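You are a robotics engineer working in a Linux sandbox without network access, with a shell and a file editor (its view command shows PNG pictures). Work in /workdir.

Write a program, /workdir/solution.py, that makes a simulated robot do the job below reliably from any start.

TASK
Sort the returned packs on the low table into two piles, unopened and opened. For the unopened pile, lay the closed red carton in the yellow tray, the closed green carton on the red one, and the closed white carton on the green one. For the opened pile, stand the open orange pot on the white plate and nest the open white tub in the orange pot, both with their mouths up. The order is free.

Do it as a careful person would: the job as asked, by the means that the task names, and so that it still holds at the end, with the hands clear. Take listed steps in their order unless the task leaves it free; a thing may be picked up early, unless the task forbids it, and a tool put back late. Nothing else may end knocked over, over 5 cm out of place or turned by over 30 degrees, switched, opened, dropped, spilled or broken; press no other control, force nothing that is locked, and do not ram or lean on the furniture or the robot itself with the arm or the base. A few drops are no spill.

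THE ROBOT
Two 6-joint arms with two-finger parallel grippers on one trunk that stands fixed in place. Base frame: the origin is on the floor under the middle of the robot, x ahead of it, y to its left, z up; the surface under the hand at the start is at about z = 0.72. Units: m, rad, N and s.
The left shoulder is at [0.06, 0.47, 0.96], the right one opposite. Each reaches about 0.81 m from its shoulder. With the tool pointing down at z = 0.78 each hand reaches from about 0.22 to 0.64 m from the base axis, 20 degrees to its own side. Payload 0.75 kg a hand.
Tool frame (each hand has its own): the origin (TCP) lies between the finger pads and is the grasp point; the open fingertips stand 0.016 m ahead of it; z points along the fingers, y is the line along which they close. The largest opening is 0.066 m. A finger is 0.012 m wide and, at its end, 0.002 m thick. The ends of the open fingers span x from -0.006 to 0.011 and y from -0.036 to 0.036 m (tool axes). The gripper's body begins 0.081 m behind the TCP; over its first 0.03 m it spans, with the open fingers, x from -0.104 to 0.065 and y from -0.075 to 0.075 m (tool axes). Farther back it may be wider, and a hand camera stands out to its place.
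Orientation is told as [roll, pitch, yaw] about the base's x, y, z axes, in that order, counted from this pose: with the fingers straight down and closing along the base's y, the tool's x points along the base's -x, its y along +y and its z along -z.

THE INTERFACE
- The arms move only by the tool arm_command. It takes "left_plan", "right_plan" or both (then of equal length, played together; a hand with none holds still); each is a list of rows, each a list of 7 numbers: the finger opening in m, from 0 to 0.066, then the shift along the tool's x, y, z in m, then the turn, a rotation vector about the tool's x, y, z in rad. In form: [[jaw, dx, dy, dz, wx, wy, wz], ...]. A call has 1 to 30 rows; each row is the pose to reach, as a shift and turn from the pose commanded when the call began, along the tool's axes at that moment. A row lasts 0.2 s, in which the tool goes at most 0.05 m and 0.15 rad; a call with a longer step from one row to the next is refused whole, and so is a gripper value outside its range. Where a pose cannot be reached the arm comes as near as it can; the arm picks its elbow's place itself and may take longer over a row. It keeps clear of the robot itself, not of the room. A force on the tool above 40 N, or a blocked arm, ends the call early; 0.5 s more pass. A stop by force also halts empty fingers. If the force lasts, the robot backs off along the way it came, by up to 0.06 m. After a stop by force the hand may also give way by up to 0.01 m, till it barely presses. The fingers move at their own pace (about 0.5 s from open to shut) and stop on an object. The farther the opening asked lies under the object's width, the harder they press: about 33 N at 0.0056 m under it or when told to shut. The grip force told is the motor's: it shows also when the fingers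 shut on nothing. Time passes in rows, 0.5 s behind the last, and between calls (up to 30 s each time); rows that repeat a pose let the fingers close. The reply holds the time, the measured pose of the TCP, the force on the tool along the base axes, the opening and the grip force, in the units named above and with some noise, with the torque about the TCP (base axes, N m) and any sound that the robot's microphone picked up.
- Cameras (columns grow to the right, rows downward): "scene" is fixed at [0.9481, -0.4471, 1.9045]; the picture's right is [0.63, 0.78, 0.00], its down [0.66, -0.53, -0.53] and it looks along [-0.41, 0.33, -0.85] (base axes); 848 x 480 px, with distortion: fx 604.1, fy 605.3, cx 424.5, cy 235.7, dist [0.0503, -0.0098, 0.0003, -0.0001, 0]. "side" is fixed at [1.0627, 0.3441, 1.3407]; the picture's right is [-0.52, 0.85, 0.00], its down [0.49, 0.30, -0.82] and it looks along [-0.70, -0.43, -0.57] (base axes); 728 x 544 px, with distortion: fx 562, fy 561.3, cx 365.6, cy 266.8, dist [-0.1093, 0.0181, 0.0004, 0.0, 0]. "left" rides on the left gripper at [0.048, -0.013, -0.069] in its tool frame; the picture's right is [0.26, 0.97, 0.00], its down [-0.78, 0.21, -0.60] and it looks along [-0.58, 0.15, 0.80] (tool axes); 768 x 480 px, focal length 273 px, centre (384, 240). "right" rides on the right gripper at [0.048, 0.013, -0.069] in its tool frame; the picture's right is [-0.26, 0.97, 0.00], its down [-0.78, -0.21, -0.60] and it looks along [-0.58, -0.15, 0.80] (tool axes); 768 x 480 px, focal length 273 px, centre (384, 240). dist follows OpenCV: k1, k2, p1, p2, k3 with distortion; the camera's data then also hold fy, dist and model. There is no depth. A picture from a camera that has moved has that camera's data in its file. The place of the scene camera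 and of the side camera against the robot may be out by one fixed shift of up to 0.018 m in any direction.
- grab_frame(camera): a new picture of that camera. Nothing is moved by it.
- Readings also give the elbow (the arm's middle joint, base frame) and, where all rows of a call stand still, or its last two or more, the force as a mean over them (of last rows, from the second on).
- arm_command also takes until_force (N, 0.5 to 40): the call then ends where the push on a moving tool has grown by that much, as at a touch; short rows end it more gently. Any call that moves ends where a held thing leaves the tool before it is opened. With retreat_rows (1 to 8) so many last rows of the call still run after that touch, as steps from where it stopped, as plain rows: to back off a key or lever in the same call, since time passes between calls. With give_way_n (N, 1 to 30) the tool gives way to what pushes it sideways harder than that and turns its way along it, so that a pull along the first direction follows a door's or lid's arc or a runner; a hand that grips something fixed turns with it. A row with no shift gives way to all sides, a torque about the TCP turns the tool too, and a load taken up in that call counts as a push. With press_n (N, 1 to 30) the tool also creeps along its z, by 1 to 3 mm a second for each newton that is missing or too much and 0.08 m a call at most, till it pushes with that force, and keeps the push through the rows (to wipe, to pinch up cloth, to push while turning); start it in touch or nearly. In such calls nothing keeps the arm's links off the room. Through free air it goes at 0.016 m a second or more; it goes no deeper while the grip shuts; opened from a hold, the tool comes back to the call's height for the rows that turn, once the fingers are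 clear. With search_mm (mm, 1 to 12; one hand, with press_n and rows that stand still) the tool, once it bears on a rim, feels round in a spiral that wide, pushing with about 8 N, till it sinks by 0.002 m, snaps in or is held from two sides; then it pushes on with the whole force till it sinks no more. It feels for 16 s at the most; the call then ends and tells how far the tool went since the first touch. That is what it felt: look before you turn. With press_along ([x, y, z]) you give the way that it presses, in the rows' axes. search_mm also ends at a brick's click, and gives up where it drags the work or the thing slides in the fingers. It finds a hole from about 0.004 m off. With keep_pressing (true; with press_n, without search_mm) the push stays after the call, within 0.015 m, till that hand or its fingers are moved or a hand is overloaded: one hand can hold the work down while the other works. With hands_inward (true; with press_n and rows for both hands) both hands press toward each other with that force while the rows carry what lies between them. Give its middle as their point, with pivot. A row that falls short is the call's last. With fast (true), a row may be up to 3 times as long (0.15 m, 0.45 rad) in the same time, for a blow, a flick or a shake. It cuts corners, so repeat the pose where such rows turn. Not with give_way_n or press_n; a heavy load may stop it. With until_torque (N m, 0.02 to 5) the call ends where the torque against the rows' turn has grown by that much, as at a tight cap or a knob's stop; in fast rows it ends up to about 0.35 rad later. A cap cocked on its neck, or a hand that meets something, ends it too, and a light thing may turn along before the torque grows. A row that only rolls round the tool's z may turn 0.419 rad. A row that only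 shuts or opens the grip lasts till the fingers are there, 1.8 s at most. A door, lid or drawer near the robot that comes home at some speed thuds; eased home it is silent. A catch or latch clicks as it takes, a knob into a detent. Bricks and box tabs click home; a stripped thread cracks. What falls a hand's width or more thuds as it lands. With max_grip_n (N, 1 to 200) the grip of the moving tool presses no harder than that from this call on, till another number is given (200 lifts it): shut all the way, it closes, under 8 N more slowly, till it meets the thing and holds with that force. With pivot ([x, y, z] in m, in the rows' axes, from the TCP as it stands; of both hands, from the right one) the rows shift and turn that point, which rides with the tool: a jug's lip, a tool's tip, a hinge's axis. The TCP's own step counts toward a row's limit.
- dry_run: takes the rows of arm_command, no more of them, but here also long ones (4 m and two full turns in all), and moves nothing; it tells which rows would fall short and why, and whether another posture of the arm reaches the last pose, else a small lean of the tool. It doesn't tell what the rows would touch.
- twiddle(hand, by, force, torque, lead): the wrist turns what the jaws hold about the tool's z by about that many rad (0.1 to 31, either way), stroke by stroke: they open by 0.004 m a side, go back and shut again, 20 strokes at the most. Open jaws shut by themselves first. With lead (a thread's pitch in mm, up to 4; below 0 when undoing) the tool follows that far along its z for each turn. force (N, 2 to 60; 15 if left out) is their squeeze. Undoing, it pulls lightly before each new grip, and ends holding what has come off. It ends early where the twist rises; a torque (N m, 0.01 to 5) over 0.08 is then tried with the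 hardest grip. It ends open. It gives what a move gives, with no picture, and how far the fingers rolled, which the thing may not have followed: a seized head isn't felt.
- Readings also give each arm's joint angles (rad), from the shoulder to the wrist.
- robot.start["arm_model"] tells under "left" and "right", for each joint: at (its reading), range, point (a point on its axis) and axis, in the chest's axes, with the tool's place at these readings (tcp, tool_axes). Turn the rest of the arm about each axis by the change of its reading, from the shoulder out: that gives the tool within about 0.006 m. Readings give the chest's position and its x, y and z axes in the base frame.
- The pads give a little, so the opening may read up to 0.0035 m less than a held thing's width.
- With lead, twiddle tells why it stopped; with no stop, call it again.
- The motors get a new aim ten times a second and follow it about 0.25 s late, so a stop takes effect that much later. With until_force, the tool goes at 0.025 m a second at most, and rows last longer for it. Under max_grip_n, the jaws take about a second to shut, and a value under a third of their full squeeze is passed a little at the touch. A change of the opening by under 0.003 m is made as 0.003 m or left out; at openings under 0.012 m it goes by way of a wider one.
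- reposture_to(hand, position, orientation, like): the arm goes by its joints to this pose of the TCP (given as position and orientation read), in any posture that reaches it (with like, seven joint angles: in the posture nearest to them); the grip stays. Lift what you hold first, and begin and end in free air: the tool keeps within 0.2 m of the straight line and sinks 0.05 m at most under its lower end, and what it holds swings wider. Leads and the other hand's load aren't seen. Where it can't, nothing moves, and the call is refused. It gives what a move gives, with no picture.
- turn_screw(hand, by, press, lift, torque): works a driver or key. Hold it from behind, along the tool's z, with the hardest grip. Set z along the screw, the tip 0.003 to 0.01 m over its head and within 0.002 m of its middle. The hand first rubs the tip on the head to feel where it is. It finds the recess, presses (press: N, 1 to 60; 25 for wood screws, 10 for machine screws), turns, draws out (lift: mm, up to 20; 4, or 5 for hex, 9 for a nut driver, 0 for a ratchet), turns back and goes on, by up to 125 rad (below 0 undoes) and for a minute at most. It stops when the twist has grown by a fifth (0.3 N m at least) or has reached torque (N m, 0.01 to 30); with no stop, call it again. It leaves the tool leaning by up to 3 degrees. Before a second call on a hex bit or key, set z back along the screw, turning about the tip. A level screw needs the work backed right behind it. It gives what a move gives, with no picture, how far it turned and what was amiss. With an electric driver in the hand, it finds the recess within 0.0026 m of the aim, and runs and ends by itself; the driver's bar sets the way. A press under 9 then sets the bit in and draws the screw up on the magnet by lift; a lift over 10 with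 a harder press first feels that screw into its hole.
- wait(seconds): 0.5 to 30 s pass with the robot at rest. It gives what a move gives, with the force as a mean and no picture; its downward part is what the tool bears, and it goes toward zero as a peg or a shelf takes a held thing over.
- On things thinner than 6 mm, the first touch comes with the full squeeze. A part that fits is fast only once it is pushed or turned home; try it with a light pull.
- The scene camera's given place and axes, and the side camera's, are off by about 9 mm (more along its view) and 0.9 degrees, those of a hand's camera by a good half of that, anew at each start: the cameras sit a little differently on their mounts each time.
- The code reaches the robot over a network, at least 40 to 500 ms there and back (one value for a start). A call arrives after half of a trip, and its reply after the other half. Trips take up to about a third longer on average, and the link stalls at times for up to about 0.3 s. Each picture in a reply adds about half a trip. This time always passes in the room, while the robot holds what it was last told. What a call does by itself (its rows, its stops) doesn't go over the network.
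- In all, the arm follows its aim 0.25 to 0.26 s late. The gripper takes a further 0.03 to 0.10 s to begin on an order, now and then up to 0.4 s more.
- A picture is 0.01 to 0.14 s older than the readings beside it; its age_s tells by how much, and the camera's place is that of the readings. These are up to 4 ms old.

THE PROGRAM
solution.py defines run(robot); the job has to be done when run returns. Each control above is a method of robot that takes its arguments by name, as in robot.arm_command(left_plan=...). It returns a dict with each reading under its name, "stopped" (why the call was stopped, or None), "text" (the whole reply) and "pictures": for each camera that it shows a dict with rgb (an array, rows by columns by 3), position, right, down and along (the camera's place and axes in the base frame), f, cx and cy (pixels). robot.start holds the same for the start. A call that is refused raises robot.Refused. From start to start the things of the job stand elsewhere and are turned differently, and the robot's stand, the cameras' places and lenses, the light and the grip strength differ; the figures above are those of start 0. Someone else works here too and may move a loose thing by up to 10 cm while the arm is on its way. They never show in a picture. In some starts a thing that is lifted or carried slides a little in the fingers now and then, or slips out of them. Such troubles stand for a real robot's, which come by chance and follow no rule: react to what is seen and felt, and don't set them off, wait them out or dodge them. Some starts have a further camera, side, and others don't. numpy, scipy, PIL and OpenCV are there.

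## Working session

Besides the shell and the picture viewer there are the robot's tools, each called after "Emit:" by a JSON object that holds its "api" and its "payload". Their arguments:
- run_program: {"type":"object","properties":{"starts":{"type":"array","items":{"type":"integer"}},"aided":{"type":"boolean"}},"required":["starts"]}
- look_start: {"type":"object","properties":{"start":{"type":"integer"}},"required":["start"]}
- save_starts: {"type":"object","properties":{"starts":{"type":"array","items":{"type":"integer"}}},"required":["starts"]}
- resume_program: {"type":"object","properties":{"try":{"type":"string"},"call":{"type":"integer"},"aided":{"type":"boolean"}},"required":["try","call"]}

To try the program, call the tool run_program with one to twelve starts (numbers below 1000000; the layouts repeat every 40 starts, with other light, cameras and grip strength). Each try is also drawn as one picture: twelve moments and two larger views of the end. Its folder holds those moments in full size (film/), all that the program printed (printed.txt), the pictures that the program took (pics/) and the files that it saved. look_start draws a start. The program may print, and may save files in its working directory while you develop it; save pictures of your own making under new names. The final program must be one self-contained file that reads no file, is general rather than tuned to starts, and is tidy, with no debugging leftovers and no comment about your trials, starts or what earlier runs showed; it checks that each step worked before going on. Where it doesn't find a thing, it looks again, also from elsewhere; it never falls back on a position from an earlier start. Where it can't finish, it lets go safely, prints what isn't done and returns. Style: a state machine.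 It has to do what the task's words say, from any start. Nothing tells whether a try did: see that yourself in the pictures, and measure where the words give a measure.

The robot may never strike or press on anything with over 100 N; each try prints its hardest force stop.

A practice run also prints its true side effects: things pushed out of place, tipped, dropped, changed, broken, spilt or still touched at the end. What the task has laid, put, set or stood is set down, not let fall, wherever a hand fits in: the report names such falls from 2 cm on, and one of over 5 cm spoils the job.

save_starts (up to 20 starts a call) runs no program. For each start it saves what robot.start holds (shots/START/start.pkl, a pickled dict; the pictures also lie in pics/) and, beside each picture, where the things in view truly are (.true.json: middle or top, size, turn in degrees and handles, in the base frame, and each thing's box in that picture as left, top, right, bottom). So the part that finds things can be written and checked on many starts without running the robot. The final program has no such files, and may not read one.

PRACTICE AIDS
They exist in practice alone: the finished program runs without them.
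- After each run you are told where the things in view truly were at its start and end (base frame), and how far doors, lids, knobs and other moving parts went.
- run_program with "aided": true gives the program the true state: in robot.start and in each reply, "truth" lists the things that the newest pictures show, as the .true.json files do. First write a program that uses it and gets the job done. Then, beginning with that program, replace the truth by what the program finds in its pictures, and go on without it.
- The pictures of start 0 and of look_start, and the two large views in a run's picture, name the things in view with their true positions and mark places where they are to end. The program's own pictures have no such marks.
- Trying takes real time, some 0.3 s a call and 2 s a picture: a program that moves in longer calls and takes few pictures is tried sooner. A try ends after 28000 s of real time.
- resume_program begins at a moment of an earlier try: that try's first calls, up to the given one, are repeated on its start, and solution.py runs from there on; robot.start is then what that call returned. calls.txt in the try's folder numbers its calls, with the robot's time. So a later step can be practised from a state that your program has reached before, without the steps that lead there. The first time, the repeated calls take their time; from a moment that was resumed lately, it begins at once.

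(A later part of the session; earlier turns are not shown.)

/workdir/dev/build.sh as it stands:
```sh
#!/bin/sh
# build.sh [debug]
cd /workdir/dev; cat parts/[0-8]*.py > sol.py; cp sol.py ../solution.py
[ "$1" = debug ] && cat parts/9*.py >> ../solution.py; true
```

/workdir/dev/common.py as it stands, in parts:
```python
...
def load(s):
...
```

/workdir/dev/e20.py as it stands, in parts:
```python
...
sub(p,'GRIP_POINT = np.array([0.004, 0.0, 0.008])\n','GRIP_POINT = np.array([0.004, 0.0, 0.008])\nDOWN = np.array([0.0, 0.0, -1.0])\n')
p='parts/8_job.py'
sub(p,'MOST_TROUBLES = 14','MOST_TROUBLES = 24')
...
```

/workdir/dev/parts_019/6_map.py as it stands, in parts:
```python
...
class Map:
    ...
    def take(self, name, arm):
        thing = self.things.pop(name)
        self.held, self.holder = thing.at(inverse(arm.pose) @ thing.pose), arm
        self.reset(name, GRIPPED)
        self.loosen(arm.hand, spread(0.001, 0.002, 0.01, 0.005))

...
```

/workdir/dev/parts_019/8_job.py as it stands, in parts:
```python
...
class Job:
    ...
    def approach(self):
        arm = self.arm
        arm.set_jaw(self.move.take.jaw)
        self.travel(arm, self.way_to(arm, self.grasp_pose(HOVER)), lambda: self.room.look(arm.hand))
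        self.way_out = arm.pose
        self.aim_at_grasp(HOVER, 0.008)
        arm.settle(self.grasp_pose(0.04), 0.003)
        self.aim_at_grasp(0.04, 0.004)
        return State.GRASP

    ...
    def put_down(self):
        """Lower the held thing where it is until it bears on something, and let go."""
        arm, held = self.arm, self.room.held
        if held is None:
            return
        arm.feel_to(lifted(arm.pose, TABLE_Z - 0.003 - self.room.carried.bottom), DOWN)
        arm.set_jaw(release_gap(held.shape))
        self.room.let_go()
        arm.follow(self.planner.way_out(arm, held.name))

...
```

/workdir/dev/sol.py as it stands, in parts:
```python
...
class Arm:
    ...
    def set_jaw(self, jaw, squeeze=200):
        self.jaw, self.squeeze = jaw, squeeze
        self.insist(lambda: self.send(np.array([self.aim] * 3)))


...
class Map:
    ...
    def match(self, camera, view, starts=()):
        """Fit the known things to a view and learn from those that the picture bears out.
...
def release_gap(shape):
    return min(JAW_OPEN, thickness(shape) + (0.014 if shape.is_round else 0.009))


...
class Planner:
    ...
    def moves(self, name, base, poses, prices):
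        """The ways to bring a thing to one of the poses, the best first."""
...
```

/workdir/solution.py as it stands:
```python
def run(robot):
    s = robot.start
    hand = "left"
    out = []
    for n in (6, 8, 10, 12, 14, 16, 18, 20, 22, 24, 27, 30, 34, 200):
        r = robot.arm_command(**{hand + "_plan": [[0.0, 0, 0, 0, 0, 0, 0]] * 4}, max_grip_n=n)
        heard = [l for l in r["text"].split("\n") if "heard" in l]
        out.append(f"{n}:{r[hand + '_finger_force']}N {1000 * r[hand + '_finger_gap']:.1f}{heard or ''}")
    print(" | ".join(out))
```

```bash
cd /workdir; dev/build.sh; md5sum solution.py; cat dev/lg.py; cat dev/parts/9_debug.py; ls runs | tr '\n' ' ' | cut -c1-300
```

```text
4a2fcc5203e7d7bcffe5c47b292f7011  solution.py
# lg.py RUNPREFIX [full] : compact view of logs
import sys,glob,re
for d in sorted(glob.glob('/workdir/runs/'+sys.argv[1]+'*')):
    print('==',d.split('/')[-1]); L=open(d+'/log.txt').read().split('\n'); line=''
    for l in L:
        m=re.match(r'\[ *(\d+) (\d+)s\] +(.*)',l)
        if not m: 
            if l.strip(): print(l[:200])
            continue
        n,t,b=m.groups()
        if b.startswith('MOVE'): print(line); line=f'[{n}] '+re.sub(r' +',' ',b.split(' jaw')[0])[5:]+' p'+b.split('price ')[1]+' |'
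        elif b.startswith('TROUBLE'): line+=f' !![{n}]'+b[16:75]
        elif b.startswith('LOSE'): line+=f' {b}'
        elif b.startswith('find') and int(n)>20: line+=' '+re.sub(r'array| +',' ',b)[:60]
        elif b.startswith('held'):
            v=[float(x) for x in re.search(r'\[(.*)\]',b).group(1).split()]; line+=f" h{b[5:9]}({v[0]:.0f},{v[1]:.0f},{v[2]:.0f};{max(map(abs,v[3:])):.0f})"
        elif b.startswith('feel'): line+=' f'+b.split()[2]
        elif b.startswith('jaw 0.000'): line+=' g'+b.split()[3][3:]
        elif b.startswith('REPLY'): line+=' REPLY'
    print(line)


# ======================= debug hooks =======================
import os, time, pickle, traceback
np.set_printoptions(precision=1, suppress=True, linewidth=200)
_N = {'staples box': 'red', 'panel pins box': 'green', 'bandage box': 'white', 'screw pot': 'pot', 'screw tub': 'tub', 'side plate': 'plate', 'tees tray': 'tray', 'screw gun': 'gun'}
_D = dict(n=0, calls=0, truth={}, clock=0, t0=time.time(), moves=[], raw=[])
def _log(*a):
    with open('log.txt', 'a') as f: print(f"[{_D['calls']:3d} {_D['clock']:.0f}s]", *a, file=f)
def _md(d): return np.r_[d[:3] * 1e3, np.degrees(d[3:])]
class _Robot:
    def __init__(s, r): s.r, s.start, s.Refused = r, r.start, r.Refused
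    def __getattr__(s, k):
        def call(**kw):
            rep = getattr(s.r, k)(**kw); _D['calls'] += 1; _D['clock'] = rep.get('clock', _D['clock']); _D['last'] = rep
            if k == 'grab_frame':
                _D['truth'] = {_N[t['name']]: t for t in rep.get('truth', []) if t['name'] in _N and 'centre' in t}
            if rep.get('stopped') or 'heard' in rep.get('text', '') or 'sound' in rep.get('text', ''): _log('REPLY', [l for l in rep['text'].split('\n') if 'ft_force' in l or 'heard' in l or 'sound' in l or '_position' in l])
            return rep
        return call
def _wrap(cls, name, after):
    old = getattr(cls, name)
    def new(self, *a, **k):
        r = old(self, *a, **k); after(self, r, *a, **k); return r
    setattr(cls, name, new)
def _after_match(m, seen, camera, view, starts=()):
    _D['n'] += 1; things = m.placed(); out = []
    for t in things:
        if t.name not in seen: continue
        s = f"{t.name[:3]}{'*' if m.held and m.held.name == t.name else ''} {seen[t.name][0]:.2f}/{seen[t.name][1]:.1f}"
        tr = _D['truth'].get(t.name)
        if tr and 'centre' in tr: s += str(((apply(t.pose, [0, 0, t.shape.height / 2]) - tr['centre']) * 1e3).round().astype(int)).replace(' ', ',').replace(',,', ',').replace('[,', '[')
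        out.append(s)
    _log(f"  #{_D['n']} {camera}:", ' '.join(out))
    im = (255 * (view.rgb[:, :, ::-1] / 255) ** 0.8).astype(np.uint8).copy()
    for t in things:
        o = outline_of(view, t, things + m.drill)
        for u, kd in zip(o.pixels, o.kinds): cv2.circle(im, tuple((u * 16).astype(int)), 20, [(255, 0, 255), (255, 255, 0), (255, 0, 0)][kd], -1, cv2.LINE_AA, 4)
    cv2.putText(im, f"#{_D['n']} {_D.get('state')} {camera}", (5, 20), 0, 0.7, (0, 255, 255), 2)
    cv2.imwrite(f"dbg_{_D['n']:03d}.jpg", im, [1, 80])
_wrap(Map, 'match', _after_match)
def _after_send(arm, r, aims):
    _D['moves'].append((_D['calls'], _D.get('state'), arm.hand, len(aims), arm.aim.copy(), arm.reading.copy(), arm.pose, arm.gap, _D['last'].get(arm.hand + '_ft_force'), _D['last'].get(arm.hand + '_finger_force')))
_wrap(Arm, 'send', _after_send)
_wrap(Arm, 'settle', lambda arm, r, *a, **k: _log('  settle off %.1f' % (1e3 * np.linalg.norm(difference(a[0], arm.pose)[:3]))))
_wrap(Arm, 'rise_to', lambda arm, r, pose, *a, **k: _log('  via', pose[:3, 3] * 1e3, 'off', _md(difference(arm.pose, pose))[:3]) if _D['job'].room.held else 0)
_wrap(Arm, 'feel_to', lambda arm, r, pose, *a, **k: _log(f'  feel short {r * 1e3:.1f} left', _md(difference(pose, arm.pose))))
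_wrap(Arm, 'set_jaw', lambda arm, r, jaw, *a: _log(f'  jaw {jaw:.3f} gap {arm.gap:.4f}'))
_wrap(Map, 'refit_held', lambda m, r: _log(f'  held {r:.2f} gap {m.holder.gap:.4f} vs plan', _md(difference(inverse(m.held.pose), _D['job'].move.take.grip)), 'tilt %.1f' % np.degrees(tilt_of(m.holder.pose @ m.held.pose))))
_wrap(Map, 'find_drill', lambda m, r, v: _log('  drill', None if m.drill_pose is None else (m.drill_pose[:2, 3] * 1e3, round(np.degrees(yaw_of(m.drill_pose))))))
_wrap(Map, 'lose', lambda m, r, n: _log('  LOSE', n))
_search = search
def search(views, thing, others, z, area=WORKSPACE, lean=0.01, tumbled=False):
    t = time.time(); r = _search(views, thing, others, z, area, lean, tumbled)
    if len(views) > 1: _log(f'  find {thing.name} z{z:.3f} tumbled {tumbled} {time.time() - t:.0f}s', r and f'{r[0]:.2f} {r[1].middle[:3, 3] * 1e3} h{r[1].shape.height} tilt {np.degrees(tilt_of(r[1].pose)):.0f}')
    return r
_find_again = Map.find_again
def _fa(m, name, views):
    pk = lambda t: (t.name, t.pose, t.axes, t.shape.height, t.middle)
    pickle.dump((name, [dict(vars(v), layers={}, rgb=v.rgb.astype(np.uint8)) for v in views], [pk(t) for t in m.placed()], m.drill_pose, pk(m.lost[name]), _D['truth'].get(name)), open(f"lost_{_D['calls']}_{name}.pkl", 'wb'))
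    _find_again(m, name, views)
Map.find_again = _fa
_wrap(Map, 'put', lambda m, r, t, d: t.name in CARTONS and (t.leans or t.turns_to_upright) and _log('  PUT', t.name, 'top', t.middle[:3, 2], 'turns', t.turns_to_upright))
def _state(name):
    old = getattr(Job, name)
    def new(self):
        _D['state'] = name; _D['job'] = self
        _log(name.upper(), f"(real {time.time() - _D['t0']:.0f})", *([] if not self.arm else ['err', _md(difference(self.arm.pose, self.arm.reading))]))
        try: r = old(self)
        except Exception as e:
            _log('TROUBLE', repr(e)); raise
        if name == 'choose' and self.move:
            k = self.move.take
            _log(f"  MOVE {k.name}->{self.move.base} {k.arm.hand} lean {np.degrees(np.arccos(-k.grip[2, 2])):.0f} skew {np.degrees(np.linalg.norm(difference(k.stance, k.grip)[3:]) + abs(k.grip[2, 1]) * (k.name not in 'pot tub')):.0f} at", apply(k.grip, GRIP_POINT) * 1e3, f"turns {self.room.things[k.name].turns_to_upright} votes {self.room.votes.get(k.name, 0):.2f} jaw {k.jaw:.3f} slant {k.slant} price {k.price:.1f}/{self.move.price:.1f}")
        return r
    setattr(Job, name, new)
for _s in State:
    if _s is not State.DONE: _state(_s.name.lower())
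# forced drops: start -> (state, thing, shift in the thing's axes, turn in the thing's axes)
_FORCE = {207: ('align', 'green', (0, .033, 0), (0, 0, 0)), 210: ('carry', 'pot', (0, 0, .015), (0, 0, 0)), 211: ('align', 'tub', (0.0, 0, 0), (0, 0, 0)),
          212: ('align', 'red', (0, 0, 0), (0, 0, 0)), 213: ('align', 'green', (.05, 0, 0), (0, 0, 0)), 214: ('align', 'white', (0, .022, 0), (0, 0, 0)),
          216: ('align', 'pot', (0, 0, 0), (0, 0, 0)), 218: ('align', 'white', (.043, 0, 0), (0, 0, 0)), 221: ('align', 'red', (0.07, 0, 0), (0, 0, 0))}.get(int(os.getcwd().split('start')[-1]) if 'start' in os.getcwd() else -1)
if _FORCE:
    _old = getattr(Job, _FORCE[0])
    def _forced(self):
        if self.room.held.name != _FORCE[1] or _D.get('forced'): return _old(self)
        _D['forced'] = 1; arm = self.arm; A = self.room.carried.pose[:3, :3]
        up = shifted(arm.pose, A @ _FORCE[2])
        goals = [swivelled(up, turn(A @ np.array(_FORCE[3]) * k)) for k in (1, -1)]
        goal = min(goals, key=lambda g: arm.strain(g[None])[0] - 30 * min(self.planner.clearance(arm, g[None], arm.gap)[0], .03))
        arm.follow(up); arm.follow(goal); arm.set_jaw(release_gap(self.room.held.shape) + .004); arm.follow(lifted(up, .03)); arm.set_jaw(0.0); _log('FORCED DROP')
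        return _old(self) if 0 else self.check_hold()
    setattr(Job, _FORCE[0], _forced)
def run(robot):
    try: Job(_Robot(robot)).run()
    except Exception:
        _log(traceback.format_exc()); print(traceback.format_exc()[-600:])
    T = _D['job'].room.things
    _log('END', *[f"{n}/{b} {apply(inverse(T[b].pose), T[n].pose[:3, 3]) * 1e3}" for p in PILES for n, b in zip(p[1:], p) if n in T and b in T])
    pickle.dump(_D['moves'], open('moves.pkl', 'wb'))
003_start0 004_start1 004_start24 004_start65 004_start7 004_start9 005_start31 006_start0 006_start17 006_start31 006_start8 007_start10 007_start15 007_start2 007_start22 007_start29 007_start3 007_start30 007_start5 008_start1 008_start29 008_start4 008_start6 008_start7 008_start9 009_start11 00
```

```bash
cd /workdir; cat > dev/t40.py <<'EOF'
import glob,re,pickle,collections,numpy as np
R=collections.defaultdict(list)
for d in sorted(glob.glob('/workdir/runs/0*')):
    try: L=open(d+'/log.txt').read().split('\n'); M={m[0]:m for m in pickle.load(open(d+'/moves.pkl','rb'))}
    except Exception: continue
    name=None
    for l in L:
        m=re.match(r'\[ *(\d+) (\d+)s\] +(.*)',l)
        if not m: continue
        n,t,b=m.groups(); n=int(n)
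        if b.startswith('MOVE'): name=b.split()[1].split('->')[0]
        if b.startswith('jaw 0.000') and n in M:
            later=[M[k][7] for k in range(n+1,n+8) if k in M]
            R[name].append((d.split('/')[-1],M[n][7]*1e3,M[n][9],min(later or [0])*1e3))
for k,v in R.items():
    if k in('pot','tub'): 
        print(k,len(v),'force',np.percentile([x[2] for x in v],[0,10,50,90,100]));continue
    for lo,hi in((0,19),(19,99)):
        w=[x for x in v if lo<=x[2]<hi]
        if w: print(k,'force',lo,hi,len(w),'gap',np.percentile([x[1] for x in w],[0,5,25,50,75,100]).round(1),'F',np.percentile([x[2] for x in w],[0,10,50,90,100]).round(1))
print(sorted((round(x[1],1),x[2],x[0]) for x in R['white'])[:14])
print([(round(x[1],1),x[2],x[0]) for x in R['white'] if x[2]<19][:30])
EOF
python3 dev/t40.py; grep -h -o "heard: [a-z ,]*" runs/*/log.txt | sort | uniq -c; grep -h "^SQUEEZE" runs/00[5-9]*/solution.py | sort | uniq -c
```

```text
pot 92 force [20.1  24.12 32.   33.1  33.5 ]
tub 90 force [19.5  23.37 32.3  33.21 33.7 ]
red force 0 19 26 gap [44.1 44.2 44.4 44.4 44.5 48. ] F [12.1 12.3 14.6 17.7 18.9]
red force 19 99 122 gap [ 0.  44.  44.1 44.2 44.2 48.1] F [19.  19.3 21.2 23.2 26.3]
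green force 0 19 21 gap [39.3 39.3 49.  49.2 49.3 50.6] F [11.9 12.3 13.8 18.7 18.9]
green force 19 99 114 gap [ 0.  46.8 48.7 49.  49.  50.8] F [19.1 20.2 21.8 25.8 26.4]
white force 0 19 32 gap [36.5 37.1 38.1 38.4 39.1 41.4] F [11.9 13.4 17.8 18.7 18.9]
white force 19 99 80 gap [ 0.  34.7 37.8 38.1 38.2 40. ] F [19.  19.3 21.  23.8 25.8]
[(0.0, 23.6, '014_start214'), (0.0, 24.4, '014_start218'), (0.0, 25.5, '013_start208'), (0.0, 25.8, '013_start202'), (36.5, 18.5, '014_start218'), (36.5, 19.4, '014_start218'), (36.8, 20.5, '014_start218'), (36.9, 22.9, '009_start13'), (37.0, 18.0, '012_start122'), (37.0, 23.7, '010_start27'), (37.0, 24.9, '008_start9'), (37.0, 25.3, '008_start9'), (37.1, 18.0, '018_start1018'), (37.2, 21.6, '011_start149')]
[(38.4, 15.0, '006_start0'), (38.6, 13.3, '006_start17'), (38.5, 12.9, '006_start31'), (38.5, 14.8, '006_start8'), (41.4, 14.5, '007_start10'), (39.7, 14.9, '007_start15'), (38.6, 15.2, '007_start2'), (38.6, 11.9, '007_start22'), (39.8, 14.9, '007_start29'), (38.2, 15.7, '007_start3'), (40.3, 14.2, '007_start30'), (40.1, 13.0, '007_start5'), (39.1, 17.3, '008_start29'), (37.6, 17.7, '008_start4'), (39.0, 18.3, '008_start4'), (38.3, 18.7, '011_start124'), (40.1, 18.4, '011_start125'), (39.1, 17.9, '011_start135'), (37.7, 17.8, '011_start152'), (37.0, 18.0, '012_start122'), (39.1, 17.9, '012_start29'), (39.4, 17.8, '013_start135'), (38.1, 18.9, '013_start202'), (38.4, 18.5, '013_start208'), (38.4, 18.6, '013_start208'), (38.1, 18.6, '014_start212'), (38.2, 18.8, '014_start214'), (38.2, 18.9, '014_start216'), (36.5, 18.5, '014_start218'), (38.1, 18.6, '016_start1005')]
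      1 SQUEEZE = {"red": 15, "green": 15, "white": 15, "pot": 25, "tub": 30}
     12 SQUEEZE = {"red": 15, "green": 15, "white": 15, "pot": 30, "tub": 30}
     18 SQUEEZE = {"red": 24, "green": 24, "white": 24, "pot": 30, "tub": 30}
```

```bash
cd /workdir; cat >> dev/t40.py <<'EOF'
print()
for k in ('green','red','white'):
    w=[x for x in R[k] if x[1]>30]
    print(k)
    for lo,hi in((10,14),(14,17),(17,20),(20,22),(22,24),(24,30)):
        u=[x[1] for x in w if lo<=x[2]<hi and (k!='green' or x[1]>45)]
        l=[x[3] for x in w if lo<=x[2]<hi and x[3]>30 and (k!='green' or x[1]>45)]
        if u: print('  F',lo,hi,len(u),np.percentile(u,[0,10,50,90]).round(1),'later',np.percentile(l,[0,10,50]).round(1))
EOF
python3 dev/t40.py | sed -n '/^$/,$p'; for r in 006 007; do python3 dev/lg.py $r | grep -E "white->" | cut -c1-210; done
```

```text
green
  F 10 14 7 [49.2 49.2 49.3 49.5] later [49.2 49.2 49.3]
  F 14 17 7 [49.  49.  49.3 49.8] later [49.  49.  49.1]
  F 17 20 14 [49.  49.  49.  50.6] later [49. 49. 49.]
  F 20 22 54 [48.7 48.7 49.  49. ] later [48.7 48.7 49. ]
  F 22 24 22 [48.6 48.8 49.  49. ] later [48.6 48.8 49. ]
  F 24 30 21 [48.6 48.6 48.6 48.9] later [48.6 48.6 48.6]
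red
  F 10 14 11 [44.4 44.4 44.5 47.8] later [44.4 44.4 44.5]
  F 14 17 12 [44.2 44.2 44.4 45.4] later [44.2 44.2 44.4]
  F 17 20 49 [44.  44.1 44.2 44.3] later [44.  44.1 44.2]
  F 20 22 45 [44.  44.1 44.2 45.6] later [44.  44.1 44.2]
  F 22 24 19 [43.8 44.  44.2 44.5] later [43.8 44.  44.2]
  F 24 30 8 [44.  44.  44.  45.5] later [44. 44. 44.]
white
  F 10 14 4 [38.5 38.5 38.6 39.6] later [38.5 38.5 38.6]
  F 14 17 8 [38.2 38.3 39.2 40.6] later [38.2 38.3 38.8]
  F 17 20 46 [36.5 37.4 38.2 39.2] later [36.5 37.4 38.2]
  F 20 22 33 [36.8 37.7 38.1 38.3] later [36.8 37.7 38.1]
  F 22 24 12 [36.9 37.  38.1 39.3] later [36.9 37.  38.1]
  F 24 30 5 [37. 37. 38. 38.] later [37. 37. 38.]
[351] white->green left lean 35 skew 0 at [ 0. 0. 40.] p0.8/1.0 | f0.0 g384 h0.83(1,1,-0;1) h0.83(2,1,-0;1) h0.80(1,1,-0;0) h0.84(0,1,0;1) f0.0
[277] white->green left lean 40 skew 0 at [ 0. -0. 40.] p1.3/1.4 | f0.0 g386 h0.92(-1,1,-1;1) h0.84(-1,1,-1;1) h0.86(-4,1,8;7) h0.87(-4,1,8;7) f0.0
[258] white->green left lean 25 skew 0 at [ 0. 0. 40.] p0.3/0.5 | f0.0 g385 h0.79(0,1,1;1) h0.69(0,1,1;1) h0.62(0,1,2;5) h0.55(-0,1,1;5) f0.0
[260] white->green left lean 20 skew 0 at [ 0. -0. 40.] p0.8/1.4 | f0.0 g385 h0.75(0,0,0;2) h0.65(0,0,0;2) h0.64(0,0,-0;2) f0.0
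[352] white->green right lean 40 skew 14 at [-13.6 0. 40. ] p4.3/4.4 | f0.0 g414 h0.87(-2,-1,2;8) h0.72(1,-0,2;8) h0.78(0,-2,2;6) h0.79(1,0,1;2) f0.0
[465] white->green left lean 40 skew 7 at [ 0. -0. 40.] p2.0/2.2 | f0.0 g397 h0.79(3,2,3;4) h0.75(3,2,3;4) h0.79(0,2,4;5) f0.0 find pot None find pot None find pot None find pot None
[308] white->green left lean 40 skew 0 at [13.6 -0. 40. ] p1.4/2.1 | f0.0 g386 h0.77(-5,3,-6;4) h0.73(-0,2,-1;1) h0.79(1,2,-6;4) h0.67(2,2,-6;4) h0.76(-5,2,-6;4) f0.0
[314] white->green left lean 40 skew 0 at [ 0. -0. 40.] p1.1/1.3 | f0.0 g386 h0.87(2,1,-0;1) h0.81(0,1,1;3) h0.84(0,1,1;3) f0.0
[534] white->green left lean 30 skew 7 at [13.6 -0. 40. ] p2.2/2.6 | f0.0 g398 h0.82(1,-0,0;5) h0.82(0,-0,0;5) h0.66(-0,-1,-0;5) f0.0
[334] white->green left lean 35 skew 0 at [ 0. 0. 40.] p1.2/2.0 | f0.0 g382 h0.83(2,1,-0;2) h0.72(3,1,0;2) h0.69(3,1,-0;3) f0.0
[322] white->green left lean 30 skew 7 at [13.6 -0. 40. ] p2.9/3.4 | f0.0 g403 h0.82(0,-0,2;7) h0.79(0,-1,0;7) h0.74(0,-1,0;6) f0.0
[362] white->green right lean 40 skew 7 at [ 0. 0. 40.] p2.4/3.1 | f0.0 g401 h0.94(-1,2,1;6) h0.88(0,2,1;6) h0.93(-0,2,1;6) h0.92(-0,2,0;6) f0.0
```

```bash
cd /workdir/dev; python3 - <<'EOF'
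p='parts/8_job.py'; s=open(p).read()
def sub(a,b):
    global s
    assert s.count(a)==1,a
    s=s.replace(a,b)
sub('SQUEEZE = {"red": 24, "green": 24, "white": 24, "pot": 30, "tub": 30}','# The grip on each thing, in N: the white carton is a light one, which a hard grip would crush.\nSQUEEZE = {"red": 24, "green": 24, "white": 12, "pot": 30, "tub": 30}')
sub('            arm.set_jaw(self.move.take.jaw)\n            if self.way_out','            arm.set_jaw(self.move.take.jaw, arm.squeeze)\n            if self.way_out')
sub('arm.set_jaw(release_gap(held.shape))','arm.set_jaw(release_gap(held.shape), arm.squeeze)')
open(p,'w').write(s)
EOF
./build.sh; wc ../solution.py; cat parts/0_head.py parts/1_shapes.py parts/6_map.py
```

```text
  2395  13123 113455 ../solution.py
"""Sort the returned packs into an unopened pile and an opened pile.

The program is a state machine (class Job).  It finds the things by fitting their outlines to
the pictures, plans a grasp that suits both the pick and the place, steers the last centimetres
with the hand's camera, and checks every step before it takes the next one.
"""
import itertools
from collections import Counter
from dataclasses import dataclass, field
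from enum import Enum, auto
from functools import partial

import cv2
import numpy as np
from scipy.linalg import block_diag
from scipy.optimize import minimize
from scipy.sparse.csgraph import dijkstra
from scipy.spatial import ConvexHull
from scipy.spatial.transform import Rotation
from scipy.stats import qmc

PILES = (("plate", "pot", "tub"), ("tray", "red", "green", "white"))
LABELS = {"plate": "white plate", "pot": "orange pot", "tub": "white tub", "tray": "yellow tray",
          "red": "red carton", "green": "green carton", "white": "white carton"}
TABLE_Z = 0.72
HANDS = ("left", "right")
SIDE = {"left": 1.0, "right": -1.0}
JAW_OPEN = 0.066
GRIP_POINT = np.array([0.004, 0.0, 0.008])
DOWN = np.array([0.0, 0.0, -1.0])


# ---------------------------------------------------------------------------------------------
# Poses (4 x 4 matrices)
# ---------------------------------------------------------------------------------------------

def make_pose(position=(0.0, 0.0, 0.0), rotation=None):
    pose = np.eye(4)
    pose[:3, 3] = position
    if rotation is not None:
        pose[:3, :3] = rotation
    return pose


def turn(vector):
    return Rotation.from_rotvec(vector).as_matrix()


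def turn_vector(rotation):
    return Rotation.from_matrix(rotation).as_rotvec()


def upright(x, y, z, yaw=0.0):
    c, s = np.cos(yaw), np.sin(yaw)
    return np.array([[c, -s, 0, x], [s, c, 0, y], [0, 0, 1, z], [0, 0, 0, 1.0]])


def inverse(pose):
    return make_pose(-pose[:3, :3].T @ pose[:3, 3], pose[:3, :3].T)


def apply(pose, points):
    """The points as one pose carries them, or as each of an array of poses does."""
    if pose.ndim == 3:
        return points @ pose[:, :3, :3].transpose(0, 2, 1) + pose[:, None, :3, 3]
    return np.asarray(points) @ pose[:3, :3].T + pose[:3, 3]


def nudged(pose, twist):
    """The pose shifted by twist[:3] and turned about its own origin by twist[3:]."""
    return make_pose(pose[:3, 3] + twist[:3], turn(twist[3:]) @ pose[:3, :3])


def difference(pose, other):
    """The twist that nudges other onto pose."""
    return np.r_[pose[:3, 3] - other[:3, 3], turn_vector(pose[:3, :3] @ other[:3, :3].T)]


def shifted(pose, shift):
    return make_pose(pose[:3, 3] + shift, pose[:3, :3])


def lifted(poses, height):
    return make_pose((0.0, 0.0, height)) @ poses


def yaw_of(pose):
    return np.arctan2(pose[1, 0] - pose[0, 1], pose[0, 0] + pose[1, 1])


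def tilt_of(pose):
    return np.arccos(np.clip(pose[2, 2], -1.0, 1.0))


def levelled(pose):
    return upright(*pose[:3, 3], yaw_of(pose))


def apart(pose, other):
    """The level distance between two poses."""
    return np.linalg.norm(pose[:2, 3] - other[:2, 3])


def unit(vectors):
    return vectors / np.maximum(np.linalg.norm(vectors, axis=-1, keepdims=True), 1e-12)


def ramp(value, zero, one):
    return np.clip((value - zero) / (one - zero), 0.0, 1.0)


# ---------------------------------------------------------------------------------------------
# The things.  Each has its origin in the middle of its foot, x along its length and z up.
# edges(eye) gives the points of the edges that face a camera, their directions, and their kinds.
# ---------------------------------------------------------------------------------------------

OUTLINE, FOOT, CREASE = range(3)
WALL = 0.002


def segment(start, end, kind, count):
    start, end = np.asarray(start, float), np.asarray(end, float)
    steps = (np.arange(count) + 0.75) / (count + 0.5)
    return (start + steps[:, None] * (end - start), np.tile(unit(end - start), (count, 1)),
            np.full(count, kind))


def joined(parts):
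    return tuple(np.concatenate(column) for column in zip(*parts))


def circle(count):
    angles = np.arange(count) * 2 * np.pi / count
    return np.c_[np.cos(angles), np.sin(angles), np.zeros(count)]


class Box:
    """A carton or, with a floor, an open tray."""
    is_round = False

    def __init__(self, length, width, height, floor=None, taper=0.0):
        self.length, self.width, self.height = length, width, height
        self.is_open = floor is not None
        self.seat = floor if self.is_open else height
        self.half = np.array([length, width]) / 2
        self.radius = np.linalg.norm(self.half)
        signs = np.array([[1, -1], [1, 1], [-1, 1], [-1, -1]])
        self.top = np.c_[signs * self.half, np.full(4, height)]
        self.foot = np.c_[signs * (self.half - taper), np.zeros(4)]
        self.hull = np.r_[self.top, self.foot]
        self.normals = np.cross(np.roll(self.top, -1, 0) - self.top, self.top - self.foot)

    def edges(self, eye):
        facing = ((eye - self.top) * self.normals).sum(1) > 0
        from_above, from_below = eye[2] > self.height, eye[2] < 0
        parts = []
        for i in range(4):
            j = (i + 1) % 4
            if facing[i] or from_above:
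                kind = CREASE if facing[i] and from_above else OUTLINE
                parts.append(segment(self.top[i], self.top[j], kind, 10 + 4 * (i % 2)))
            if facing[i] or from_below:
                kind = CREASE if facing[i] and from_below else FOOT
                parts.append(segment(self.foot[i], self.foot[j], kind, 10 + 4 * (i % 2)))
            if facing[i] or facing[i - 1]:
                kind = CREASE if facing[i] and facing[i - 1] else OUTLINE
                parts.append(segment(self.foot[i], self.top[i], kind, 7))
        return joined(parts)

    def crossing(self, origins, rays):
        """Where rays enter and leave the footprint, as fractions of their length."""
        safe = np.where(np.abs(rays[:, :2]) < 1e-9, 1e-9, rays[:, :2])
        first, second = (-self.half - origins[:, :2]) / safe, (self.half - origins[:, :2]) / safe
        return np.minimum(first, second).max(1), np.maximum(first, second).min(1)

    def outside(self, points):
        """The signed level distance of points from the footprint."""
        over = np.abs(points[..., :2]) - self.half
        return np.linalg.norm(np.maximum(over, 0), axis=-1) + np.minimum(over.max(-1), 0)


class Cup:
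    """A round, open thing: pot, tub or plate."""
    is_round = True
    is_open = True

    def __init__(self, radius, foot_radius, height, floor):
        self.radius, self.foot_radius, self.height, self.seat = radius, foot_radius, height, floor
        self.top = circle(16) * radius + [0, 0, height]
        self.foot = circle(16) * foot_radius
        self.hull = np.r_[self.top, self.foot]

    def edges(self, eye):
        ring = circle(64)
        along = np.cross([0, 0, 1], ring)
        flare = (self.radius - self.foot_radius) / self.height
        rim = ring * self.radius + [0, 0, self.height]
        if flare > 1:
            return rim, along, np.full(len(rim), OUTLINE)
        reach = self.foot_radius + flare * eye[2]
        facing = ring @ eye > reach
        parts = [(rim, along, np.where(facing, CREASE, OUTLINE)),
                 (ring[facing] * self.foot_radius, along[facing], np.full(facing.sum(), FOOT))]
        if 0 < facing.sum() < len(ring):
            bearing, spread = np.arctan2(eye[1], eye[0]), np.arccos(reach / np.hypot(*eye[:2]))
            for angle in (bearing - spread, bearing + spread):
                out = np.array([np.cos(angle), np.sin(angle), 0.0])
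                parts.append(segment(out * self.foot_radius,
                                     out * self.radius + [0, 0, self.height], OUTLINE, 12))
        if self.seat < 0.01 and self.height < eye[2] < 0.25:
            floor = ring * (self.foot_radius - WALL) + [0, 0, self.seat]
            mouth = floor + (eye - floor) * (self.height - self.seat) / (eye[2] - self.seat)
            seen = self.outside(mouth) < -2 * WALL
            parts.append((floor[seen], along[seen], np.full(seen.sum(), CREASE)))
        return joined(parts)

    def crossing(self, origins, rays):
        a = np.maximum((rays[:, :2] ** 2).sum(1), 1e-12)
        b = (rays[:, :2] * origins[:, :2]).sum(1)
        square = b * b - a * ((origins[:, :2] ** 2).sum(1) - self.radius ** 2)
        root = np.sign(square) * np.sqrt(np.abs(square))
        return (-b - root) / a, (-b + root) / a

    def outside(self, points):
        return np.linalg.norm(points[..., :2], axis=-1) - self.radius


SHAPES = {
    "tray": Box(0.199, 0.139, 0.045, floor=0.003, taper=0.003),
    "pot": Cup(0.0495, 0.0450, 0.060, floor=0.004),
    "red": Box(0.090, 0.045, 0.030),
    "green": Box(0.070, 0.050, 0.040),
    "plate": Cup(0.0996, 0.060, 0.020, floor=0.006),
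    "tub": Cup(0.0436, 0.0403, 0.070, floor=0.030),
    "white": Box(0.080, 0.040, 0.060),
}

CARTONS = ("red", "green", "white")

# A carton's own axes as it lies upright or upside down, on either side, and on either end.
LYING_WAYS = [turn(np.pi / 2 * np.array(quarters)).round()
              for quarters in ((0, 0, 0), (0, 2, 0), (1, 0, 0), (-1, 0, 0), (0, 1, 0), (0, -1, 0))]
FLIPPED = np.array([-1, 1, -1])
LEANING = 0.12

# The cordless drill that stands on the table, as boxes (x from, x to, half width, z from, z to):
# its bulk, and its purple parts, and the dark ones that may hide them.
DRILL_BULK = [(-0.070, 0.050, 0.039, 0.0, 0.080), (-0.065, 0.012, 0.022, 0.080, 0.180),
              (-0.126, -0.088, 0.027, 0.178, 0.238), (-0.088, 0.070, 0.033, 0.173, 0.245),
              (-0.075, 0.015, 0.025, 0.245, 0.258), (0.070, 0.155, 0.020, 0.190, 0.230)]
DRILL_PURPLE = [(-0.059, 0.040, 0.032, 0.060, 0.072), (-0.036, -0.014, 0.011, 0.080, 0.183),
                (-0.086, 0.028, 0.023, 0.197, 0.230), (-0.061, 0.008, 0.012, 0.238, 0.255)]
DRILL_BLACK = [(-0.123, -0.086, 0.022, 0.183, 0.233), (-0.055, -0.036, 0.013, 0.097, 0.161),
               (0.030, 0.085, 0.020, 0.190, 0.230)]


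def spread(level, height, tilt, yaw):
    """A covariance of the six twist components."""
    return np.diag(np.array([level, level, height, tilt, tilt, yaw]) ** 2)


@dataclass
class Thing:
    """A thing with the shape that it has as it lies; axes are its own axes in that shape's."""
    name: str
    shape: object
    pose: np.ndarray
    axes: np.ndarray = field(default_factory=lambda: np.eye(3))

    def at(self, pose):
        return Thing(self.name, self.shape, pose, self.axes)

    @property
    def middle(self):
        """The pose of the thing's middle, with its own axes."""
        return self.pose @ make_pose((0.0, 0.0, self.shape.height / 2), self.axes)

    @property
    def leans(self):
        return tilt_of(self.pose) > LEANING

    @property
    def stand(self):
        """The pose, made level unless the thing leans."""
        return self.pose if self.leans else levelled(self.pose)

    @property
    def turns_to_upright(self):
        """How many quarter turns in the fingers it takes to bring the top up."""
        return 0 if self.axes[2, 2] > 0.5 else 1 if abs(self.axes[2, 0]) > 0.5 else 2

    @property
    def bottom(self):
        return apply(self.pose, self.shape.hull)[:, 2].min()

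    def distance(self, points):
        """How far points are from the thing; the tray counts by its walls alone."""
        local = apply(inverse(self.pose), points)
        level = self.shape.outside(local)
        above = np.maximum(local[..., 2] - self.shape.height, -local[..., 2])
        if self.name == "tray":
            level = np.maximum(level, -0.004 - level)
        inside = np.minimum(np.maximum(level, above), 0)
        return np.hypot(np.maximum(level, 0), np.maximum(above, 0)) + inside

    @property
    def seat(self):
        """The height at which another thing rests in or on this one."""
        return self.pose[2, 3] + self.shape.seat

    def hides(self, points, eye):
        """Which of the points the thing hides from the eye."""
        shape, local = self.shape, inverse(self.pose)
        origins = apply(local, points)
        rays = apply(local, eye) - origins
        enter, leave = shape.crossing(origins, rays)
        z_enter = origins[:, 2] + np.maximum(enter, 0) * rays[:, 2]
        z_leave = origins[:, 2] + np.minimum(leave, 1) * rays[:, 2]
        hidden = ((leave > np.maximum(enter, 0)) & (enter < 1) & (np.maximum(z_enter, z_leave) > 0)
                  & (np.minimum(z_enter, z_leave) < shape.height - 0.001))
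        if shape.is_open:
            within = (enter < 0) & (origins[:, 2] > shape.seat / 2)
            hidden &= ~within | (z_leave < shape.height)
        return hidden


def lying(name, middle):
    """The thing with its middle at a pose; a carton is taken to lie on its lowest face."""
    shape, axes = SHAPES[name], np.eye(3)
    if name in CARTONS:
        axes = max(LYING_WAYS, key=lambda way: middle[2, :3] @ way[2])
        shape = Box(*np.abs(axes @ [shape.length, shape.width, shape.height]))
    return Thing(name, shape, middle @ inverse(make_pose((0.0, 0.0, shape.height / 2), axes)), axes)


def drill_parts(pose):
    return [Thing("drill", Box(x_to - x_from, 2 * half, z_to - z_from),
                  pose @ upright((x_from + x_to) / 2, 0.0, z_from))
            for x_from, x_to, half, z_from, z_to in DRILL_BULK]


# ---------------------------------------------------------------------------------------------
# What is known of the room: one Kalman filter over the things, the cameras and the arms' errors
# ---------------------------------------------------------------------------------------------

LOOSE = spread(0.03, 0.0005, 0.002, 0.15)
SET_DOWN = spread(0.004, 0.001, 0.005, 0.06)
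TUMBLED = spread(0.005, 0.004, 0.08, 0.08)
GRIPPED = spread(0.003, 0.003, 0.05, 0.05)
CREEP = spread(0.0005, 1e-5, 1e-5, 0.006)

# How a held thing may have shifted: by twists about the grip point in the tool's axes, and downward.
SLIPS = np.array([np.zeros(6)] + [size * np.eye(6)[axis] for axis, sizes in (
    (0, (-0.009, 0.009)), (2, (-0.009, 0.009)), (3, (-0.12, 0.12)), (4, (-0.45, -0.2, 0.2, 0.45)),
    (5, (-0.2, 0.2))) for size in sizes])
SLIDES = (-0.014, -0.007, 0.007, 0.014, 0.021, 0.028)


def area_around(pose, reach):
    return np.array([pose[:2, 3] - reach, pose[:2, 3] + reach])


def verdict(reports):
    """Whether pairs of support and visible share bear a thing out; None if they don't tell."""
    if any(share > 0.2 and borne > SURE for borne, share in reports):
        return True
    return False if any(share > 0.3 and borne < 0.4 for borne, share in reports) else None


@dataclass
class Match:
    """A fit of things to a view, and what the filter can learn from it."""
    merit: float
    seen: dict
    things: list
    carrier: np.ndarray
    rows: np.ndarray
    drift: np.ndarray
    doubt: np.ndarray
< truncated lines 381-406 >
...return False
        thing, under = self.things[name], self.things[base]
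        place = apply(inverse(under.pose), thing.pose[:3, 3])
        return abs(place[2] - under.shape.seat) < 0.009 and under.shape.outside(place) < 0

    def inland(self, places):
        """How far places lie within the part of the table on which things are known to have stood."""
        borders = ConvexHull(self.ground + [part.pose[:2, 3] for part in self.drill[:1]]).equations
        return -(places[..., :2] @ borders[:, :2].T + borders[:, 2]).max(-1)

    def reset(self, key, doubt):
        slot = self.slots[key]
        self.doubt[slot, :] = self.doubt[:, slot] = 0
        self.doubt[np.ix_(slot, slot)] = doubt

    def loosen(self, key, doubt):
        slot = self.slots[key][-len(doubt):]
        self.doubt[np.ix_(slot, slot)] += doubt

    def put(self, thing, doubt):
        self.things[thing.name] = thing
        if thing.pose[2, 3] < TABLE_Z + 0.002:
            self.ground += list(apply(thing.pose, thing.shape.foot)[:, :2])
        self.lost.pop(thing.name, None)
        self.reset(thing.name, doubt)

    def lose(self, name):
        if name in self.things:
            self.lost[name] = self.things.pop(name)
            self.votes[name] = 0.0

    def take(self, name, arm):
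        thing = self.things.pop(name)
        self.held, self.holder = thing.at(inverse(arm.pose) @ thing.pose), arm
        self.reset(name, GRIPPED)
        self.loosen(arm.hand, spread(0.001, 0.002, 0.01, 0.005))

    def base_under(self, pose):
        """The thing on which another would come to rest from this pose; None for the table."""
        bases = [base for base in self.standing() if base.seat < pose[2, 3] + 0.015
                 and base.shape.outside(apply(inverse(base.pose), pose[:3, 3])) < 0]
        return max(bases, key=lambda base: base.seat, default=None)

    def headroom(self, thing):
        """By how much a thing has to rise to be clear of the table and of the things that it is over."""
        hull = apply(thing.pose, thing.shape.hull)
        tops = [other.pose[2, 3] + other.shape.height for other in self.standing(but=(thing.name,))
                if other.shape.outside(apply(inverse(other.pose), hull)).min() < 0]
        return max(tops, default=TABLE_Z) + 0.012 - thing.bottom

    @property
    def carried(self):
        """The held thing at its place in the room."""
        return self.held.at(self.holder.pose @ self.held.pose)

    def let_go(self):
        """Put the held thing back on the map.  The pot goes where the tub in it has pushed it."""
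        thing = lying(self.held.name, self.carried.middle)
        base = self.base_under(thing.pose)
        self.loosen(self.holder.hand, spread(0.001, 0.002, 0.01, 0.005))
        self.held = self.holder = None
        pose = upright(*thing.pose[:2, 3], base.seat if base else TABLE_Z, yaw_of(thing.pose))
        self.put(thing.at(pose), SET_DOWN)
        if base and base.name == "pot":
            self.put(base.at(upright(*pose[:2, 3], base.pose[2, 3])), SET_DOWN)

    def view(self, camera):
        """A new picture, at the pose that the filter expects."""
        picture = self.robot.grab_frame(camera=camera)["pictures"][camera]
        if camera in HANDS:
            arm = self.arms[camera]
            arm.reading = camera_pose(picture) @ inverse(arm.nominal_mount)
        for hand in HANDS:
            self.age_error(hand, 0.04 if hand == camera else 0.0)
        if camera in HANDS:
            view = View(picture, arm.pose, arm.mount, arm.gap)
        else:
            self.loosen(camera, spread(0.001, 0.001, 0.001, 0.001))
            view = View(picture, self.cameras[camera], np.eye(4))
        view.balls = np.concatenate([self.arms[hand].bulk for hand in HANDS if hand != camera])
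        self.views[camera] = view
        return view

    def age_error(self, hand, least):
        """Forget the part of an arm's error that held only where the arm was before."""
        arm, nearby = self.arms[hand], self.slots[hand][-6:]
        moved = difference(arm.reading, self.looked_from[hand])
        self.looked_from[hand] = arm.reading
        kept = np.exp(-least - np.linalg.norm(moved[:3]) / 0.3 - np.linalg.norm(moved[3:]) / 1.5)
        arm.error[-6:] *= kept
        self.doubt[nearby, :] *= kept
        self.doubt[:, nearby] *= kept
        self.loosen(hand, np.diag(Arm.ERROR_SPREAD[-6:] ** 2) * (1 - kept ** 2))

    def placed(self):
        """All known things at their places in the room, the held one included."""
        return self.standing() + ([self.carried] if self.held else [])

    def rows_of(self, key):
        """How the pose in the room of a camera's carrier or of a thing hangs on the filter's state."""
        rows = np.zeros((6, len(self.doubt)))
        if key in HANDS:
            rows[:, self.slots[key]] = self.arms[key].error_rows(self.arms[key].reading)
        elif self.held and key == self.held.name:
            axes = self.holder.pose[:3, :3]
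            rows = self.rows_of(self.holder.hand)
            rows[:3] += np.cross(rows[3:].T, axes @ self.held.pose[:3, 3]).T
            rows[:, self.slots[key]] = np.kron(np.eye(2), axes)
        else:
            rows[:, self.slots[key]] = np.eye(6)
        return rows

    def match(self, camera, view, starts=()):
        """Fit the known things to a view and learn from those that the picture bears out.

        starts are things as a search found them in this view.  Returns, for each thing that
        should show, its support and the share of its edges in view.
        """
        known, expected = {thing.name: thing for thing in self.placed()}, view.carrier
        for name in self.things:
            self.loosen(name, CREEP)
        if self.held:
            self.loosen(self.held.name, GRIPPED * (0.5 if camera == self.holder.hand else 0.02))
        hiders = list(known.values()) + self.drill
        names = [name for name in known if outline_of(view, known[name], hiders).share > 0.12]
        begin = {**known, **{thing.name: thing for thing in starts}}

        def attempt(names, things, reaches):
            rows = np.concatenate([self.rows_of(key) for key in [camera] + names])
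            priors, before = [expected] + [known[name].pose for name in names], rows @ self.doubt @ rows.T
            others = [thing for thing in hiders if thing.name not in names]
            things, after = fit(view, things, priors, before, others, reaches)
            seen = {thing.name: support(view, thing, things + others) for thing in things}
            drift = np.concatenate([difference(*pair) for pair in
                                    zip([view.carrier] + [thing.pose for thing in things], priors)])
            merit = (sum(max(explained(view, thing, things + others), 0) for thing in things)
                     - 0.05 * drift @ np.linalg.solve(before, drift))
            return Match(merit, seen, things, view.carrier, rows, drift, after)

        results = []
        for reaches in ((8, 6, 4, 3, 2), (18, 12, 8, 5, 3, 2), (32, 22, 14, 8, 5, 3, 2)):
            view.carrier = expected
            results.append(attempt(names, [begin[name] for name in names], reaches))
        first = final = max(results, key=lambda result: result.merit)
        good = [thing for thing in first.things if first.seen[thing.name][0] > SURE - 0.08]
        if len(good) < len(names):
            view.carrier = first.carrier if good else expected
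            final = attempt([thing.name for thing in good], good, (6, 4, 3, 2))
        view.carrier = final.carrier
        self.learn(final.rows, final.drift, final.doubt)
        for thing in final.things:
            if thing.name in CARTONS and thing.name in self.things:
                self.heed_label(self.things[thing.name], read_label(view, thing, hiders))
        return {**first.seen, **final.seen}

    def heed_label(self, thing, label):
        """Tell a carton's top from its bottom by its label, and keep the sharpest picture of that."""
        name, known = thing.name, self.labels.get(thing.name)
        if label is None:
            return
        if known:
            self.votes[name] = min(self.votes[name] + known.same_way_up(label), 1.0)
        if self.votes[name] < -0.03:
            thing.axes, self.votes[name] = thing.axes * FLIPPED, -self.votes[name]
        elif self.votes[name] == 1.0 and (known is None or label.sharpness > known.sharpness):
            self.labels[name] = label

    def learn(self, rows, drift, doubt):
        """Carry what a fit found over to all that the filter holds."""
        before = rows @ self.doubt @ rows.T
        gain = np.linalg.solve(before, rows @ self.doubt).T
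        change = gain @ drift
        self.doubt -= gain @ (before - doubt) @ gain.T
        self.doubt = (self.doubt + self.doubt.T) / 2
        for hand, arm in self.arms.items():
            arm.error += change[self.slots[hand]]
        for name, pose in self.cameras.items():
            self.cameras[name] = nudged(pose, change[self.slots[name]])
        for thing in self.standing() + [self.held] * bool(self.held):
            thing.pose = nudged(thing.pose, change[self.slots[thing.name]])

    def look(self, camera):
        return self.match(camera, self.view(camera))

    def find_again(self, name, views):
        """Search views for a lost thing: nearby and then all over, as it lay and then tumbled."""
        others, last = self.placed() + self.drill, self.lost[name]
        near = [(TABLE_Z, np.clip(area_around(last.pose, 0.16), *WORKSPACE))]
        if name not in ("tray", "plate"):
            near += [(base.seat, area_around(base.pose, base.shape.radius))
                     for base in self.standing() if apart(base.pose, last.pose) < 0.25]
        results, manners = [], (False, True) if name in CARTONS else (False,)
        for levels, tumbled in itertools.product((near, [(TABLE_Z, WORKSPACE)]), manners):
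            finds = [search(views, last, others, z, area, tumbled=tumbled) for z, area in levels]
            results += filter(None, finds)
            if any(borne > 0.72 for borne, _ in results):
                break
        if results:
            found = max(results, key=lambda result: result[0])[1]
            if found.axes[2, 2] < 0:
                found.axes = found.axes * FLIPPED
            self.put(found, TUMBLED if found.leans else LOOSE)

    def scan(self, camera, afresh=False):
        """Take a picture, check the known things in it and search it for those not yet seen.

        With afresh, the known things are searched for as well, for a camera not yet tied in.
        """
        view, starts = self.view(camera), []
        for thing in self.standing() if afresh else ():
            area = area_around(thing.pose, 0.11)
            found = search([view], thing, starts, thing.pose[2, 3], area, lean=0.06)
            if found:
                twist = (yaw_of(found[1].pose) - yaw_of(thing.pose) + np.pi / 2) % np.pi - np.pi / 2
                yaw = yaw_of(thing.pose) + (0 if thing.shape.is_round else twist)
                starts.append(thing.at(upright(*found[1].pose[:3, 3], yaw)))
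        seen = self.match(camera, view, starts)
        return self.match(camera, view) if self.seek(view) else seen

    def regain(self, hand):
        """Tie a hand's camera in anew, when it doesn't see what the other cameras see."""
        self.reset(hand, np.diag(Arm.ERROR_SPREAD ** 2))
        return self.scan(hand, afresh=True)

    def missing(self):
        return [name for name in SHAPES if name not in [thing.name for thing in self.placed()]]

    def seek(self, view):
        """Search a view for the things not yet seen.  Returns whether it showed any."""
        missing = self.missing()
        for name in missing:
            if name not in self.lost:
                thing = Thing(name, SHAPES[name], np.eye(4))
                found = search([view], thing, self.placed() + self.drill, TABLE_Z, lean=0.03)
                if found:
                    self.put(found[1], LOOSE)
        return self.missing() != missing

    def review(self):
        """Check all things with all cameras, and search for those that aren't where they were."""
        cameras = (*self.cameras, *HANDS)
        reports = [self.look(camera) for camera in cameras]
        seen = {name: [report[name] for report in reports if name in report] for name in self.things}
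        verdicts = {name: verdict(seen[name]) for name in seen}
        for camera, report in zip(cameras, reports):
            own = [verdict([report[name]]) for name in report if verdicts.get(name)]
            if camera in HANDS and own.count(False) > 1 + 2 * own.count(True):
                self.regain(camera)
        covered = [name for name in seen if name != "tray"
                   and any(verdicts[top] and self.rests_on(top, name) for top in verdicts)]
        doubted = [name for name in seen if any(share > 0.3 for _, share in seen[name])
                   and mean_support(seen[name]) < SURE - 0.04 and name not in covered]
        for name in doubted:
            self.lose(name)
        missing, views = self.missing(), [self.views[camera] for camera in cameras]
        for name in sorted(self.lost, key=lambda name: (name not in doubted, list(SHAPES).index(name))):
            self.find_again(name, views)
            if name in self.lost and verdicts.get(name):
                self.put(self.lost[name], SET_DOWN)
        for view in views:
            self.seek(view)
        if self.missing() != missing:
            for camera, view in zip(cameras, views):
                self.match(camera, view)

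    def find_drill(self, views):
        pose = find_drill(views, self.drill_pose)
        if pose is not None:
            self.drill_pose, self.drill = pose, drill_parts(pose)

    def refit_held(self):
        """Find how the held thing sits in the fingers, even if it has slid.  Returns its support."""
        held, hand = self.held, self.holder.hand
        view = self.view(hand)
        tool = view.carrier

        def attempt(slip, reaches):
            pose = tool @ nudged(make_pose(GRIP_POINT), slip) @ make_pose(-GRIP_POINT) @ held.pose
            thing = refine([view], held.at(pose), spread(0.004, 0.004, 0.1, 0.1), [], reaches)
            slid = np.linalg.norm(apply(thing.pose - tool @ held.pose, held.shape.hull), axis=1).max()
            return explained(view, thing, []) - 150 * slid, thing

        slides = np.outer(SLIDES, np.r_[DOWN @ tool[:3, :3], 0, 0, 0])
        results = ([attempt(slip, (32, 20, 12, 7, 4, 2)) for slip in np.r_[SLIPS, slides]]
                   + [attempt(slip, (12, 7, 4, 2)) for slip in slides] + [attempt(SLIPS[0], (5, 4, 3, 2))])
        merit, thing = max(results, key=lambda result: result[0])
        if merit > 0:
            held.pose = inverse(tool) @ thing.pose
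            self.reset(held.name, GRIPPED)
        return self.match(hand, view).get(held.name, (0.0, 0.0))[0]
```

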